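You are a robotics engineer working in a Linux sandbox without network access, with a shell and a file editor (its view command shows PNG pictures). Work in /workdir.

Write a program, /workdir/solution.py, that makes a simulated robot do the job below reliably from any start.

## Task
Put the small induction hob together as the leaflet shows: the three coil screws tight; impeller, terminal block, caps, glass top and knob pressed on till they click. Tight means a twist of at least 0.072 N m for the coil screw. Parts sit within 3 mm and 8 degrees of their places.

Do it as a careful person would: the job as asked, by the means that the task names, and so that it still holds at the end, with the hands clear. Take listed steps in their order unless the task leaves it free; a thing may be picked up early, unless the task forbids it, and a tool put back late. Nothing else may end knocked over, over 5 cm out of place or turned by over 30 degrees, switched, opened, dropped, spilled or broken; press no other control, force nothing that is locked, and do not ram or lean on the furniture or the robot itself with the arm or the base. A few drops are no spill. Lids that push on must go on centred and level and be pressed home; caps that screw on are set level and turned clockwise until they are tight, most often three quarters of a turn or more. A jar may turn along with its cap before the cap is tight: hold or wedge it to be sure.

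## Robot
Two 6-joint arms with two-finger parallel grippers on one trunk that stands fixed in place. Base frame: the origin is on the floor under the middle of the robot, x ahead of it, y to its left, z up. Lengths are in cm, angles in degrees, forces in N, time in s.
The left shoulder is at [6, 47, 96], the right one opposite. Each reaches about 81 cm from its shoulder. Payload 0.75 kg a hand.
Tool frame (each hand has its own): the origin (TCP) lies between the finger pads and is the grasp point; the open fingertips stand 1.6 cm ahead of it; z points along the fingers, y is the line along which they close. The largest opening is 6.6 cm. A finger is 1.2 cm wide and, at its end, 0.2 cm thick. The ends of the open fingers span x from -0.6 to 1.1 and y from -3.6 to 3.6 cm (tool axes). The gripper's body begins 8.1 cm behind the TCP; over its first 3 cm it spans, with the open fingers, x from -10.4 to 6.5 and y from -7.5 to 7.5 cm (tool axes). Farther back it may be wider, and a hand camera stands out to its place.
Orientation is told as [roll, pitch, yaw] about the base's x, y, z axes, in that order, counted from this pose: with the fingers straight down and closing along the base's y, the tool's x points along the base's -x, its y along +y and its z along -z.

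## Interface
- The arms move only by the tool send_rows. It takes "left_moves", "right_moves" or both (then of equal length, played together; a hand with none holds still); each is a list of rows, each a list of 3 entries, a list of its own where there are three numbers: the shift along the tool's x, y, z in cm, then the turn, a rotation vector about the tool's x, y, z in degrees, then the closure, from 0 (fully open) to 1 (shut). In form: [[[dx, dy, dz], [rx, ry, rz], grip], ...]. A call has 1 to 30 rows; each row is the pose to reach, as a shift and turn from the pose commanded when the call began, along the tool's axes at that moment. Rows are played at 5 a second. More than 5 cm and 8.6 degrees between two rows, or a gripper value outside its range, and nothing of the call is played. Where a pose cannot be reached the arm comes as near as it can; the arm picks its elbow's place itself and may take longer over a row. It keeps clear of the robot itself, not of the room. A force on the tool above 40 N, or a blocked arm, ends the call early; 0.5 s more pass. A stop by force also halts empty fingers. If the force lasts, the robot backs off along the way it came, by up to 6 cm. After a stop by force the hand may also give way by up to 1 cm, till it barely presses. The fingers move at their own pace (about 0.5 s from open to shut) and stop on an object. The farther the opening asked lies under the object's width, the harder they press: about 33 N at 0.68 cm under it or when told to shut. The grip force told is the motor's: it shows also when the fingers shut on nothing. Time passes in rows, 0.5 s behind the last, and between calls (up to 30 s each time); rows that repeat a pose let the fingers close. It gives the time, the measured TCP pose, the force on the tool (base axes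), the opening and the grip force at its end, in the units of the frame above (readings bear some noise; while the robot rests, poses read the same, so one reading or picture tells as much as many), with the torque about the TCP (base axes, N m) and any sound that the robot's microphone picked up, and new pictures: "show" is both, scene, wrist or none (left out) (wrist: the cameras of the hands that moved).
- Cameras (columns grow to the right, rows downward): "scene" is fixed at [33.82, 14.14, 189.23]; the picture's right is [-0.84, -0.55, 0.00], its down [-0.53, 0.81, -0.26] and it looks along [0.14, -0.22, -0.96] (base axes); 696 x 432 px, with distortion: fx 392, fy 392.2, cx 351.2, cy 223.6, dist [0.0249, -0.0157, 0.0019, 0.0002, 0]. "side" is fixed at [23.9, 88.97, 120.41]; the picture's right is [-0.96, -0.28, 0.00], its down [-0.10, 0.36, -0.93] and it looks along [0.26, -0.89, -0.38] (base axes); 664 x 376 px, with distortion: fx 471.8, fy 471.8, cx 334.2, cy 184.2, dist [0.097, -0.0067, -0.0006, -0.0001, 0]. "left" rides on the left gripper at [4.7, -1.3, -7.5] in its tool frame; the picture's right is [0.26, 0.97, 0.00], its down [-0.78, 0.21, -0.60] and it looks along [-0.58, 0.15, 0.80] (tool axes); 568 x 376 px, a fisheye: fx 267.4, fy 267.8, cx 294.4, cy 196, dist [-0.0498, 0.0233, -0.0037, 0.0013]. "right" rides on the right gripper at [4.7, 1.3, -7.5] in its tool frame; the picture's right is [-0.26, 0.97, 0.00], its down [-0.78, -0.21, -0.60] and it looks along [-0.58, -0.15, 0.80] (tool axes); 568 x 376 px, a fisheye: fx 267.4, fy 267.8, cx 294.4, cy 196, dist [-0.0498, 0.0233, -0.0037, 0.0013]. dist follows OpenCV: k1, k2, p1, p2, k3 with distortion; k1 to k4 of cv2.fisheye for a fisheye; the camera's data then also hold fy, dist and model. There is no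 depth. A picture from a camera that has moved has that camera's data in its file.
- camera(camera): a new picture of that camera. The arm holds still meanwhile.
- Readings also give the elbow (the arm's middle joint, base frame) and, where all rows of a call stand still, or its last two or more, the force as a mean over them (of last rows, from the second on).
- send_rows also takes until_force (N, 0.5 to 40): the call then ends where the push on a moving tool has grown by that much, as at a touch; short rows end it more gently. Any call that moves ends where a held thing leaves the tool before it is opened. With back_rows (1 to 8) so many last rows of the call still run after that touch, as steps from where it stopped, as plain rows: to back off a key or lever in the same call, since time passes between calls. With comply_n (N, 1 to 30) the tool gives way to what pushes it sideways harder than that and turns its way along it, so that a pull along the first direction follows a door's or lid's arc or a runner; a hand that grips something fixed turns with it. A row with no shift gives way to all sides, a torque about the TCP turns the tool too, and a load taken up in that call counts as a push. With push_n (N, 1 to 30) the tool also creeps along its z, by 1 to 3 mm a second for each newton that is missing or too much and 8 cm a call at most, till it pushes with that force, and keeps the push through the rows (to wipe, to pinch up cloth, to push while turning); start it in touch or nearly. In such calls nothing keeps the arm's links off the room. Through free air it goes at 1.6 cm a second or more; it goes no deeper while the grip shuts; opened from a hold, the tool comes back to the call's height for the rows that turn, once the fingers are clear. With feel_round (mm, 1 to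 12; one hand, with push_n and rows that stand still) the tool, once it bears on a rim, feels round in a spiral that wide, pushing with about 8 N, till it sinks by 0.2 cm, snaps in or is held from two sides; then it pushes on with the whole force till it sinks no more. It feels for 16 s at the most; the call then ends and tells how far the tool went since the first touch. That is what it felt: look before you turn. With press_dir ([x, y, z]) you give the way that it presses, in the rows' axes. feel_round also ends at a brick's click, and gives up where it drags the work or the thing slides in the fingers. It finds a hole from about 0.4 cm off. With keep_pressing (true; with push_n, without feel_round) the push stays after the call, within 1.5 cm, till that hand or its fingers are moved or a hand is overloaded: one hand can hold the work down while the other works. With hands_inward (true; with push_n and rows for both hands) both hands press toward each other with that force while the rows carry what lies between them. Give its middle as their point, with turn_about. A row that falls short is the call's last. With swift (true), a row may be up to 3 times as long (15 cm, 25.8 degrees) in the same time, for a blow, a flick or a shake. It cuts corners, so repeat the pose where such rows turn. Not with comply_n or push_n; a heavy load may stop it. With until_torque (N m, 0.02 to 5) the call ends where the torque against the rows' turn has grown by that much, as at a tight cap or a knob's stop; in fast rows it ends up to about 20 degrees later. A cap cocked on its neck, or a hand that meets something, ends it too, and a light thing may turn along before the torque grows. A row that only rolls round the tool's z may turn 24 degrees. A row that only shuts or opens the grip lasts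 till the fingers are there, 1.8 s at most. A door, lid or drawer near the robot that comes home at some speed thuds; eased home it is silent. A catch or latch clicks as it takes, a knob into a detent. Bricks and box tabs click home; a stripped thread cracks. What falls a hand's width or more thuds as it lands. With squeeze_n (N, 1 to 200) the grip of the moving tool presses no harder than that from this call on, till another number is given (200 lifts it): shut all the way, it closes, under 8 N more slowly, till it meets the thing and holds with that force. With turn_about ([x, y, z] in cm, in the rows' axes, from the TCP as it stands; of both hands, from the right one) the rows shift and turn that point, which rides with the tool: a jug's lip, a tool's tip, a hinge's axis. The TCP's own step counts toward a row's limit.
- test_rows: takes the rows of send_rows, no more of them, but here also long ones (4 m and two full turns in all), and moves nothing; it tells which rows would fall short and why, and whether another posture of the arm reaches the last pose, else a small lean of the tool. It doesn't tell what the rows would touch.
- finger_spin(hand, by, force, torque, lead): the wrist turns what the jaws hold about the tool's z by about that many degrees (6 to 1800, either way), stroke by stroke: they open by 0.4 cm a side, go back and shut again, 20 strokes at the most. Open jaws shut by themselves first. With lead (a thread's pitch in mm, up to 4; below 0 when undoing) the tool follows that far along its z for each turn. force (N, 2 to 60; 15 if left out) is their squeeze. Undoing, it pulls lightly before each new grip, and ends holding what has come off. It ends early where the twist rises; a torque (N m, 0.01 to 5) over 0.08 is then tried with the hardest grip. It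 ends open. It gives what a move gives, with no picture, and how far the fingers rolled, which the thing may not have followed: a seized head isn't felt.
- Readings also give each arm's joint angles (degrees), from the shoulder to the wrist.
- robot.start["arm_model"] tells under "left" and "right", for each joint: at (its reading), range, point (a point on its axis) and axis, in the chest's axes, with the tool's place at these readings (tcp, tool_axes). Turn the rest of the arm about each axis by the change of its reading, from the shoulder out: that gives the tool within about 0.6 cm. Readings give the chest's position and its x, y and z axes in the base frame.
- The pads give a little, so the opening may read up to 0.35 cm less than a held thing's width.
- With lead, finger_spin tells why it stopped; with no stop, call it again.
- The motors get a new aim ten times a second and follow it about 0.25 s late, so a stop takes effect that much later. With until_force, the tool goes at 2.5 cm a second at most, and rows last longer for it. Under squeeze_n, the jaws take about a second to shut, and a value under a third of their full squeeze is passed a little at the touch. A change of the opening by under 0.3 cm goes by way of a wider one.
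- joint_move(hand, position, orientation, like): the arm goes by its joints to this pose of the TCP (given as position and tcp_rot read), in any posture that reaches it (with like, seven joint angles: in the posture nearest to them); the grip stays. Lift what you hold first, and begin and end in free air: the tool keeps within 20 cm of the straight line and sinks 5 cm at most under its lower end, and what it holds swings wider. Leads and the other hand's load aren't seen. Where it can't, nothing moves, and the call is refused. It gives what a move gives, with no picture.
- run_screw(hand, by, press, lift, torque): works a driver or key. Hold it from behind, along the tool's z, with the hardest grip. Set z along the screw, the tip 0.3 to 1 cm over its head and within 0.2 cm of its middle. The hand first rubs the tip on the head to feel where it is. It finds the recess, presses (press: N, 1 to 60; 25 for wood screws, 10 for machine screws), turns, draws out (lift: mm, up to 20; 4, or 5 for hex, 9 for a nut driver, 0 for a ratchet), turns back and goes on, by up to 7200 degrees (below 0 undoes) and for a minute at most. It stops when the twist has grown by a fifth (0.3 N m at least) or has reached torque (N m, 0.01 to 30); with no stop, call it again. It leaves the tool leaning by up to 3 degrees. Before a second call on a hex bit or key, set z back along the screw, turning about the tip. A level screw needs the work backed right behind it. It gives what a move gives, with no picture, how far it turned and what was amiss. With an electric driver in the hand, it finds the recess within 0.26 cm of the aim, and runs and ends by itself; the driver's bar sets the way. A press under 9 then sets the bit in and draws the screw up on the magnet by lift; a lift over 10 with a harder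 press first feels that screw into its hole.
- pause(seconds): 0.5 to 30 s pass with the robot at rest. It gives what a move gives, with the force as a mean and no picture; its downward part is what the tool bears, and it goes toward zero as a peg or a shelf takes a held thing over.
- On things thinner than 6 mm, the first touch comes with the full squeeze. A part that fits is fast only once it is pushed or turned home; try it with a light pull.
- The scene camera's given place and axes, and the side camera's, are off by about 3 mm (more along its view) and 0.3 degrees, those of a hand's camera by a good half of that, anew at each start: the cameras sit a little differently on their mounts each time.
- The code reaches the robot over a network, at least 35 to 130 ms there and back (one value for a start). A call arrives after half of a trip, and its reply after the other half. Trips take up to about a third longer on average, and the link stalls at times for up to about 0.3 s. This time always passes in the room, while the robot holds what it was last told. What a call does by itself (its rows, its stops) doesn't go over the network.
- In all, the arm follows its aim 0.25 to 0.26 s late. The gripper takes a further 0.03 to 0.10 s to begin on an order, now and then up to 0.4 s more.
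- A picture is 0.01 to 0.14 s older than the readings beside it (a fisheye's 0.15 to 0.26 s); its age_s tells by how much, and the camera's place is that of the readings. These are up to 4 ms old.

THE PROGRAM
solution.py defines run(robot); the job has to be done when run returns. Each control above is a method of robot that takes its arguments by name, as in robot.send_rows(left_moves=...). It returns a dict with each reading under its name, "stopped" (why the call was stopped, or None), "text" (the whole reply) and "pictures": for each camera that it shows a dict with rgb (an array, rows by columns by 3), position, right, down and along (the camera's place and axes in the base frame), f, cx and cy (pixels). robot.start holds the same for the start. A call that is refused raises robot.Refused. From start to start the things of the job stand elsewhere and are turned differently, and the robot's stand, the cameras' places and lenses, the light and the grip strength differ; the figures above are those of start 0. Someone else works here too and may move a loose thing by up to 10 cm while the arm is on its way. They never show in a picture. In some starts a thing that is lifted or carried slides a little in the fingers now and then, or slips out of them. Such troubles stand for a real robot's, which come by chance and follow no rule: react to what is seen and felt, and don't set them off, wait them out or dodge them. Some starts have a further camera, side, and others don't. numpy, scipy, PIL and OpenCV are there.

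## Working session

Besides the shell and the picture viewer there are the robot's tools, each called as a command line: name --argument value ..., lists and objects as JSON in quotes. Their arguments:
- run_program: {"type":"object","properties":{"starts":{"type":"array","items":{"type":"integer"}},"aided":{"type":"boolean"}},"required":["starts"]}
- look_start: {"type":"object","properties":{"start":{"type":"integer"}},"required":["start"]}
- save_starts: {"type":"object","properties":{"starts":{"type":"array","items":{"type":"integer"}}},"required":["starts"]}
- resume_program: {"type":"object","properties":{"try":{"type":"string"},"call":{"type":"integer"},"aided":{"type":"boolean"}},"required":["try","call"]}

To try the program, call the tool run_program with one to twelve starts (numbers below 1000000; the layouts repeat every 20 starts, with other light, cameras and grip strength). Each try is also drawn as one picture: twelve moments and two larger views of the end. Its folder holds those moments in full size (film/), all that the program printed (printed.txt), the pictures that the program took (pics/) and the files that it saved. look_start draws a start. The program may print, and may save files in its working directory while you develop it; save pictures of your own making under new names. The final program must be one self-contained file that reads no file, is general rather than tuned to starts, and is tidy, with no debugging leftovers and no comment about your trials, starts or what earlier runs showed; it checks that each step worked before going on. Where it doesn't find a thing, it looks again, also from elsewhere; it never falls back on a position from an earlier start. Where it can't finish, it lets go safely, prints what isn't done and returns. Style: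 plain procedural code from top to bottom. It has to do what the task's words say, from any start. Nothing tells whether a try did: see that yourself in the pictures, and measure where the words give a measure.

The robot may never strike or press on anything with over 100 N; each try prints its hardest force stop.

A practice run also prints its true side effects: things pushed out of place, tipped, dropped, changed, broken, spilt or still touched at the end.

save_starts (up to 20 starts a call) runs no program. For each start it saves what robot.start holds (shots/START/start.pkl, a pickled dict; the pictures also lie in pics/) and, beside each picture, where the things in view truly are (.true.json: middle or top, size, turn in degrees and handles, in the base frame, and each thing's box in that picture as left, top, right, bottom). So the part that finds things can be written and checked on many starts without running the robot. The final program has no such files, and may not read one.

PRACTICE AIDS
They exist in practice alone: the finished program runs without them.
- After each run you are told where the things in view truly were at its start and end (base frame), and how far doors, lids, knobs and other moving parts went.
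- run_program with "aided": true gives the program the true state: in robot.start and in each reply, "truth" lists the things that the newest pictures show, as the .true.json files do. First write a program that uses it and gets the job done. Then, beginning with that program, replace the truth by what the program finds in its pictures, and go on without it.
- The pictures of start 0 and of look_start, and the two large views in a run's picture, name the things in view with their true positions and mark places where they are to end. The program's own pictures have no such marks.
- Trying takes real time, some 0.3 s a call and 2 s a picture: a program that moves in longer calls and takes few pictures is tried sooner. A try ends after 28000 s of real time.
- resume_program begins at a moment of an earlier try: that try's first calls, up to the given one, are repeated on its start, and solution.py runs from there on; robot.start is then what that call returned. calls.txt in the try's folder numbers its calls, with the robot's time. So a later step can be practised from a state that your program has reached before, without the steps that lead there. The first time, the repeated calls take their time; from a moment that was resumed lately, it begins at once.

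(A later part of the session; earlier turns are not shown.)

```bash
cd /workdir && wc -l src/* && cat src/a_math.py src/b_solids.py src/b2_kit.py
```

```text
screw: M4 pitch .07, 5.6-5.7 turns from first contact (tip z 3.5) to seat (3.1); head d.8 h.35. Fingers turn it down OK (own 300deg strokes); slip torque ~0.1?? caps pop ("heard: pop") when shaft is knocked. base collision: square corners 14.5x12, top 5.0.
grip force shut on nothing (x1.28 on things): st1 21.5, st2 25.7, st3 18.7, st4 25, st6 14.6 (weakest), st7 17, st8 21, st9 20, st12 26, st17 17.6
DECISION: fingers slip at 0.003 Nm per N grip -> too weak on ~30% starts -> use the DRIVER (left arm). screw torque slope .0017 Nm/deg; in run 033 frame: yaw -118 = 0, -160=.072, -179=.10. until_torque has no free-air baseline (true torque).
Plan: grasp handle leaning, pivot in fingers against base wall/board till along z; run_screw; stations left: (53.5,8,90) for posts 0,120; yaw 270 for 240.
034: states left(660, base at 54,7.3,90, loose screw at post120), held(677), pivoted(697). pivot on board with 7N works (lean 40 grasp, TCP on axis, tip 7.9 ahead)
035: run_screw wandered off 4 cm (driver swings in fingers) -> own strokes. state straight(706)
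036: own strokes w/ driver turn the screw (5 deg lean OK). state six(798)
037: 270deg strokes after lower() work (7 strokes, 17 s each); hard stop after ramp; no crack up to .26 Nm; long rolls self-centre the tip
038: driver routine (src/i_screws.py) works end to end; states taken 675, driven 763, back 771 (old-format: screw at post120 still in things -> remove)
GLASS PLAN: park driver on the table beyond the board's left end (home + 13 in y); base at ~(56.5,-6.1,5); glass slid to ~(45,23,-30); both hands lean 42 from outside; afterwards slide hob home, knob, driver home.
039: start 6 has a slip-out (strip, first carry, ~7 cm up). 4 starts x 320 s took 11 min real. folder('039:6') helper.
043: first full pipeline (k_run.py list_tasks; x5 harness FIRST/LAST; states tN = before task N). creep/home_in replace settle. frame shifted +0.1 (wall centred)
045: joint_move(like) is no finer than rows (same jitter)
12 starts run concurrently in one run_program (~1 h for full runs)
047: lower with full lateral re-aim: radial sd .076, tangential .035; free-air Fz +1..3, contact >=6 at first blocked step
   68 src/a_math.py
  137 src/b2_kit.py
  127 src/b_solids.py
  291 src/c_arm.py
  272 src/d_vision.py
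  260 src/e_survey.py
  185 src/f_plan.py
  202 src/g_slide.py
  175 src/h_fit.py
  163 src/i_screws.py
  107 src/j_glass.py
   77 src/k_run.py
 2064 total
import functools
import itertools
from collections import namedtuple
from types import SimpleNamespace

import cv2
import numpy as np
from scipy.optimize import least_squares
from scipy.spatial.distance import cdist
from scipy.spatial.transform import Rotation

# ----------------------------------------------------------------------------
# Poses (4 x 4 matrices; centimetres and degrees throughout)
# ----------------------------------------------------------------------------

inv = np.linalg.inv
norm = np.linalg.norm


def shift(x=0.0, y=0.0, z=0.0):
    pose = np.eye(4)
    pose[:3, 3] = x, y, z
    return pose


def turn(x=0.0, y=0.0, z=0.0):
    """Rotation by a rotation vector."""
    pose = np.eye(4)
    pose[:3, :3] = cv2.Rodrigues(np.radians([x, y, z]))[0]
    return pose


def nudge(six):
    """Pose from a shift and a rotation vector."""
    pose = turn(*six[3:])
    pose[:3, 3] = six[:3]
    return pose


def six_of(pose):
    """Shift and rotation vector of a pose."""
    return np.r_[pose[:3, 3], Rotation.from_matrix(pose[:3, :3]).as_rotvec(degrees=True)]


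def carry(pose, points):
    return np.asarray(points, float) @ pose[:3, :3].T + pose[:3, 3]


def wrap(angle, period=360.0):
    return (angle + period / 2) % period - period / 2


def bearing(vector):
    return np.degrees(np.arctan2(vector[1], vector[0]))


def yaw_of(pose):
    return np.degrees(np.arctan2(pose[1, 0] - pose[0, 1], pose[0, 0] + pose[1, 1]))


def tilt_of(pose):
    return np.degrees(np.arccos(np.clip(pose[2, 2], -1, 1)))


def polar(radius, angle):
    return radius * np.array([np.cos(np.radians(angle)), np.sin(np.radians(angle))])


# ----------------------------------------------------------------------------
# Shapes: upright prisms with rounded corners
# ----------------------------------------------------------------------------

# use: which edges show (t top, b bottom, s sides, r a rounded rim) and whether it hides what is behind it (o)
Solid = namedtuple("Solid", "x y hx hy corner z0 z1 yaw use")


def block(x, y, hx, hy, z0, z1, use="tbso", corner=0.0, yaw=0.0):
    return Solid(x, y, hx, hy, corner, z0, z1, yaw, use)


def drum(x, y, radius, z0, z1, use="tbso"):
    return Solid(x, y, radius, radius, radius, z0, z1, 0.0, use)


def circle(x, y, radius, z):
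    return drum(x, y, radius, z, z, "t")


def moved(shape, x, y, z):
    return [solid._replace(x=solid.x + x, y=solid.y + y, z0=solid.z0 + z, z1=solid.z1 + z) for solid in shape]


def spacing(solid):
    return min(max((solid.hx + solid.hy) / 18, 0.07), 0.6)


@functools.cache
def outline(solid):
    """Points round a solid's plan, in order, and their outward normals."""
    step = spacing(solid)
    points, normals = [], []
    for side in range(4):
        out, along = polar(1, 90 * side), polar(1, 90 * side + 90)
        depth, half = (solid.hy, solid.hx) if side % 2 else (solid.hx, solid.hy)
        flat = half - solid.corner
        count = int(round(2 * flat / step))
        for i in range(count):
            points.append(out * depth + along * flat * ((2 * i + 1) / count - 1))
            normals.append(out)
        count = int(round(solid.corner * np.pi / 2 / step))
        for i in range(count):
            normals.append(polar(1, 90 * (side + (i + 0.5) / count)))
            points.append(out * (depth - solid.corner) + along * flat + normals[-1] * solid.corner)
    spin = turn(z=solid.yaw)[:2, :2]
    return np.array(points) @ spin.T + (solid.x, solid.y), np.array(normals) @ spin.T


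def edges_of(shape, eye):
    """Edges that face the eye, as rows of a point and the stretch of edge round it."""
    rows = []
    for solid in shape:
        if solid.use == "o":
            continue
        points, normals = outline(solid)
        facing = ((eye[:2] - points) * normals).sum(1) > 0
        along = normals[:, ::-1] * (-1, 1) * spacing(solid)
        for letter, z, whole in (("t", solid.z1, eye[2] > solid.z1), ("b", solid.z0, eye[2] < solid.z0)):
            if letter in solid.use:
                rows.append(np.insert(np.c_[points, along], [2, 4], [z, 0], axis=1)[facing | whole])
        if "r" in solid.use:
            out, up = polar(0.12, bearing((((eye[:2] - points) * normals).sum(1), eye[2] - solid.z1)) + np.where(facing, 90, -90))
            rows.append(np.c_[points + out[:, None] * normals, solid.z1 + up, along, 0 * up])
        if "s" in solid.use:
            heights = np.arange(solid.z0 + 0.07, solid.z1 - 0.03, 0.1)
            rows.append(np.reshape([[x, y, z, 0, 0, 0.1] for x, y in flanks(solid, eye) for z in heights], (-1, 6)))
    return np.vstack(rows)


def flanks(solid, eye):
    """The two places where the line of sight grazes a solid's plan."""
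    spin = turn(z=solid.yaw)[:2, :2]
    local = (eye[:2] - (solid.x, solid.y)) @ spin
    inner = np.array([solid.hx, solid.hy]) - solid.corner
    if norm(np.maximum(abs(local) - inner, 0)) < solid.corner + 0.2:
        return []
    centres = inner * np.array([[1, 1], [1, -1], [-1, 1], [-1, -1]])
    middle = bearing(-local)
    angles = wrap(bearing((centres - local).T) - middle)
    spread = np.degrees(np.arcsin(solid.corner / norm(centres - local, axis=1)))
    places = []
    for sign in (1, -1):
        i = np.argmax(sign * angles + spread)
        places.append(centres[i] + polar(solid.corner, middle + angles[i] + sign * (spread[i] + 90)))
    return np.array(places) @ spin.T + (solid.x, solid.y)


def hidden_by(shape, points, eye, grow):
    """Which of the points the shape, grown by a margin, hides from the eye."""
    hidden = np.zeros(len(points), bool)
    for solid in shape:
        if "o" not in solid.use:
            continue
        to_solid = turn(z=-solid.yaw) @ shift(-solid.x, -solid.y, -(solid.z0 + solid.z1) / 2)
        start = carry(to_solid, points)
        way = carry(to_solid, eye) - start + 1e-9
        half = np.maximum(np.array([solid.hx, solid.hy, (solid.z1 - solid.z0) / 2]) + grow, 0.01)
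        if solid.corner < solid.hx:
            half[:2] -= 0.3 * solid.corner
        a, b = (-half - start) / way, (half - start) / way
        enter, leave = np.minimum(a, b).max(1), np.maximum(a, b).min(1)
        if solid.corner == solid.hx == solid.hy:
            length = (way[:, :2] ** 2).sum(1)
            middle = -(start[:, :2] * way[:, :2]).sum(1) / length
            chord = np.sqrt(np.maximum(middle ** 2 - ((start[:, :2] ** 2).sum(1) - half[0] ** 2) / length, 0))
            enter, leave = np.maximum(enter, middle - chord), np.minimum(leave, middle + chord)
        hidden |= np.maximum(enter, 0) < np.minimum(leave, 1)
    return hidden


def distance_to(shape, points):
    """Distance of points from a shape, below zero inside it."""
    nearest = np.full(points.shape[:-1], np.inf)
    for solid in shape:
        if "o" in solid.use:
            local = carry(turn(z=-solid.yaw) @ shift(-solid.x, -solid.y, -(solid.z0 + solid.z1) / 2), points)
            x, y, z = np.moveaxis(abs(local), -1, 0)
            plan = corner_distance(x - solid.hx + solid.corner, y - solid.hy + solid.corner) - solid.corner
            nearest = np.minimum(nearest, corner_distance(plan, z - (solid.z1 - solid.z0) / 2))
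    return nearest


def corner_distance(a, b):
    return np.hypot(np.maximum(a, 0), np.maximum(b, 0)) + np.minimum(np.maximum(a, b), 0)


# ----------------------------------------------------------------------------
# The kit: each shape stands on its own origin, the way it sits in the hob
# ----------------------------------------------------------------------------

COIL_MIDDLE = np.array([2.5, 0.0])
FAN_MIDDLE = (9.2, -7.5)
STRIP_X, SHAFT_Y, STUD_YS = -11.8, -4.8, (5.5, 2.9)
COIL_ANGLES = (0, 120, 240)
COIL_POSTS = [COIL_MIDDLE + polar(8, angle) for angle in COIL_ANGLES]
MODULE_PEGS = [(8.0, -1.9), (2.4, 9.5)]
STRIP_PEGS = [(STRIP_X, 7.7), (STRIP_X, -7.7)]
HANDLE_X = 0.9
WALL = SimpleNamespace(x=14.38, y=11.88, top=4.8, bottom=0.9, floor=1.2)

BOARD = [block(0, 0, 19, 45, -1.2, 0, "to")]
BASE = [
    block(0, 0, WALL.x, WALL.y, WALL.bottom, WALL.top - 0.2, "r", 1.0),
    block(0, 0, WALL.x, WALL.y, WALL.bottom, WALL.floor, "o"),
    *[block(side * WALL.x, 0, 0.12, 12, WALL.bottom, WALL.top - 0.2, "o") for side in (1, -1)],
    *[block(0, side * WALL.y, 14.5, 0.12, WALL.bottom, WALL.top - 0.2, "o") for side in (1, -1)],
    *[circle(*FAN_MIDDLE, radius, WALL.floor) for radius in (1.5, 1.78, 2.13, 2.41, 2.78, 3.05)],
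    *[drum(*post, 0.66, WALL.floor, 3.6) for post in COIL_POSTS],
    *[circle(*post, 0.21, 3.6) for post in COIL_POSTS],
    *[block(*(post + polar(0.98, angle + side)), 0.5, 0.06, 3.4, 4.0, "to", yaw=angle)
      for post, angle in zip(COIL_POSTS, COIL_ANGLES) for side in (90, -90)],
    *[block(2.5, -7.5 + side * 2.9, 0.5, 0.43, WALL.floor, 2.35) for side in (1, -1)],
    *[drum(x, y, 0.2, 1.2, 1.9, "so") for x, y in ((12.2, -4.5), (6.2, -10.5), (12.2, 8.1), (12.2, 5.9))],
    *[drum(x, y, 0.6, WALL.floor, 1.45, "to") for x, y in MODULE_PEGS],
    *[drum(10.4 - x, y, 0.5, WALL.floor, 1.45, "to") for x, y in MODULE_PEGS],
    *[drum(x, y, 0.6, WALL.floor, 3.95) for x, y in STRIP_PEGS],
    *[drum(*peg, 0.23, z, z + 0.7, "s") for pegs, z in ((MODULE_PEGS, 1.5), (STRIP_PEGS, 3.95)) for peg in pegs],
    block(STRIP_X, 0, 0.6, 5.5, WALL.floor, 3.95),
]
GLASS = [
    block(0, 0, 14.4, 12, 0.65, 2.55, "tbo", 1.2),
    *[block(HANDLE_X, side * 12.8, 2.47, 0.75, 1.2, 2.3, "to", 0.3) for side in (1, -1)],
    circle(*COIL_MIDDLE, 7.25, 2.55), circle(*COIL_MIDDLE, 7.0, 2.55), *[circle(STRIP_X, y, 0.9, 2.55) for y in STUD_YS],
    circle(STRIP_X, SHAFT_Y, 0.48, 2.55), block(STRIP_X, -0.6, 0.95, 1.68, 2.55, 2.55, "t"),
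]
DRIVER = [block(0, 1.7, 1.7, 1.7, 0, 1.6, "to", 0.8), block(0, -0.8, 1.35, 0.7, 0, 2.2, "to", 0.2),
          block(0, -3.7, 0.25, 2.2, 0, 0.75, "to"), block(0, 1, 1.0, 2.0, 0, 3.3, "o")]
UPRIGHT_DRIVER = [
    drum(0, 0, 0.26, 0.05, 1.35, "bso"), drum(0, 0, 0.25, 1.35, 4.5, "so"), block(0, 0, 1.35, 1.3, 4.47, 5.5, "tbs", 1.05),
    block(0, 0, 1.68, 1.64, 6.9, 8.67, "ts", 1.25), drum(0, 0, 1.3, 4.47, 6.4, "o"), drum(0, 0, 1.62, 6.6, 9.0, "o"),
]
LYING = shift(0, -5.9, 0.42) @ turn(x=-82)
BELLY = 7.2
TERMINAL = [block(0, 0, 0.8, 1.8, 0, 1.2), block(0, 0, 0.7, 0.48, 1.2, 1.65),
            circle(0, 1.1, 0.24, 1.2), circle(0, -1.1, 0.24, 1.2)]
FAN_FRAME = [
    block(0, 0, 3.5, 3.5, 0, 0.3, "tbo", 0.4), drum(0, 0, 1.1, 0.3, 0.7), drum(0, 0, 3.3, 0.3, 1.65, "ts"),
    circle(0, 0, 3.03, 1.65), drum(0, 0, 0.2, 0.7, 1.6, "o"), circle(3, 3, 0.25, 0.3), circle(-3, -3, 0.25, 0.3),
    *[block(*polar(3.16, angle), 0.14, 0.85, 0.3, 1.65, "o", yaw=angle) for angle in range(0, 360, 30)],
]
BAFFLE = [block(0, 0, 0.17, 3, 0.8, 2.3, "tso"), block(0, 0, 0.17, 3, 0, 0.8, "o")]
IMPELLER = [drum(0, 0, 1.2, 0.85, 1.3, "to"), drum(0, 0, 2.8, 0.1, 0.85, "o")]
STRIP = [
    block(0, 0, 1.6, 8.5, 0, 0.16, "to"), block(0, -0.6, 0.72, 1.46, 0.16, 1.38), block(0, SHAFT_Y, 0.69, 0.7, 0.16, 0.73),
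    drum(0, SHAFT_Y, 0.29, 0.73, 3.8, "so"), *[drum(0, y, 0.38, 0.16, 0.6, "so") for y in STUD_YS],
    circle(0, 7.7, 0.24, 0.16), circle(0, -7.7, 0.24, 0.16),
]
MODULE = [
    block(0, 0, 3.6, 6.5, 0, 0.16, "to"), block(-0.53, -1.2, 2.15, 1.7, 0.16, 1.87),
    block(-1.43, -5, 1.6, 0.7, 0.16, 1.7), block(2.38, 4.4, 0.6, 1.4, 0.16, 1.55), drum(-0.43, 3, 1.28, 0.16, 1.0, "o"),
    circle(2.8, -5.7, 0.24, 0.16), circle(-2.8, 5.7, 0.24, 0.16),
]
CAP = [drum(0, 0, 0.6, 0, 1.08)]
SPRING = [drum(0, 0, 0.55, 0, 1.65)]
COIL = [
    drum(0, 0, 6.7, 0, 0.5, "tbo"), circle(0, 0, 2.3, 0.5), drum(0, 0, 1.5, 0.5, 1.2, "to"), circle(0, 0, 0.85, 1.2),
    *[block(*polar(7.7, angle), 1.2, 0.7, 0, 0.4, "tbo", yaw=angle) for angle in COIL_ANGLES],
    *[circle(*polar(8, angle), 0.24, 0.4) for angle in COIL_ANGLES],
    *[block(*polar(4.5, angle), 2.3, 0.28, 0.5, 0.8, "to", yaw=angle) for angle in range(0, 360, 60)],
]
SCREW = [drum(0, 0, 0.42, 0.85, 1.17), drum(0, 0, 0.2, 0, 0.85, "o")]
HOLDER = [drum(0, 0, 0.79, 0.12, 1.5), circle(0, 0, 0.39, 1.48)]
SENSOR = [drum(0, 0, 0.7, 1.28, 1.4, "to"), drum(0, 0, 0.8, 0.82, 1.28), drum(0, 0, 0.35, 0, 0.82, "o")]
KNOB = [drum(0, 0, 1.45, 0, 1.5)]

# Weights on the logarithms of red, green and blue that tell a part's colour from the board's.
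PALE, RED, WARM, ANY = (-5, 0, 5), (3, -3, 0), (3, 0, -3), None

# tip: where the fingertips go; yaws: the ways that the hand may face (None: the part may be turned at will);
# width and opening: of the jaws; lean: how far the hand may lean.
Grip = namedtuple("Grip", "tip yaws width opening lean", defaults=(35,))
ALL_ROUND = range(0, 360, 15)

# period: the turn after which it looks the same (0: round); feet: heights at which it may stand;
# rest: what it is laid out on.
Kind = namedtuple("Kind", "shape period tint grips feet rest", defaults=((), (0,), ()))


def slats(half_length, offset):
    return [block(0, side * offset, half_length, 0.25, -1, 0, "o") for side in (1, -1)]


# In the order in which they are looked for.
KINDS = {
    "glass top": Kind(GLASS, 360, ANY),
    "base": Kind(BASE, 360, ANY),
    "coil": Kind(COIL, 120, ANY, [Grip((0, 0, 0.62), ALL_ROUND, 3.0, 3.8)], (1, 0), slats(7.4, 4.5)),
    "power module": Kind(MODULE, 360, ANY, [Grip((-0.53, -1.2, 0.7), (90, -90), 4.35, 5.3)], (1, 0), slats(2.9, 3.64)),
    "key strip": Kind(STRIP, 360, ANY, [Grip((0, -0.6, 0.4), (90, -90), 1.4, 2.3)], (1, 0), slats(1.3, 4.76)),
    "fan frame": Kind(FAN_FRAME, 180, WARM, [Grip((*polar(3.13, angle), 0.55), (angle + 90, angle - 90), 0.35, 1.4)
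                                             for angle in range(0, 360, 30)]),
    "screwdriver": Kind(DRIVER, 360, ANY),
    "knob": Kind(KNOB, 0, PALE, [Grip((0, 0, 0.4), ALL_ROUND, 2.9, 3.8)]),
    "impeller": Kind(IMPELLER, 0, PALE, [Grip((0, 0, 0.9), None, 2.4, 3.2)]),
    "terminal block": Kind(TERMINAL, 180, WARM, [Grip((0, 0, 0.35), (0, 180), 3.6, 4.5), Grip((0, 0, 0.35), (90, -90), 1.6, 2.4)]),
    "air baffle": Kind(BAFFLE, 180, PALE, [Grip((0, 0, 1.1), (90, -90), 0.3, 1.4)], rest=[block(0, 0, 0.9, 3.8, 0, 0.8, "o")]),
    "sensor holder": Kind(HOLDER, 0, PALE, [Grip((0, 0, 0.85), None, 1.6, 2.4)]),
    "heat sensor": Kind(SENSOR, 0, PALE, [Grip((0, 0, 0.95), None, 1.55, 2.4)], (0.1,), [block(0, 0, 1.1, 1.1, -0.1, 0.8, "o")]),
    "cap": Kind(CAP, 0, RED, [Grip((0, 0, 0.3), None, 1.15, 1.9)]),
    "spring": Kind(SPRING, 0, PALE, [Grip((0, 0, 0.6), None, 1.1, 1.9)]),
    "screw": Kind(SCREW, 0, PALE, [Grip((0, 0, 0.8), None, 0.8, 1.5, 14)], rest=[block(0, 0, 1, 1.5, 0, 0.5, "o")]),
}
COUNTS = {"cap": 4, "spring": 2, "screw": 3}

# The leaflet's steps inside the base: the part, its seat, and how it is made fast.
STEPS = [
    ("terminal block", (12.2, 7, WALL.floor), "click"),
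    ("fan frame", (*FAN_MIDDLE, WALL.floor), "set"),
    ("air baffle", (2.5, -7.5, WALL.floor), "set"),
    ("impeller", (*FAN_MIDDLE, WALL.floor + 0.8), "click"),
    ("power module", (5.2, 3.8, 1.47), "set"),
    ("key strip", (STRIP_X, 0, 3.95), "set"),
    *[("cap", (*peg, 4.11), "click") for peg in STRIP_PEGS],
    *[("cap", (*peg, 1.63), "click") for peg in MODULE_PEGS],
    *[("spring", (STRIP_X, y, 4.11), "set") for y in STUD_YS],
    ("coil", (*COIL_MIDDLE, 3.6), "set"),
    *[("screw", (*COIL_POSTS[number], 3.5), "set") for number in (1, 0, 2)],
    *[("screwdriver", (*COIL_POSTS[number], 3.1), "drive") for number in (0, 2, 1)],
    ("sensor holder", (*COIL_MIDDLE, 4.0), "set"),
    ("heat sensor", (*COIL_MIDDLE, 4.65), "set"),
]
```

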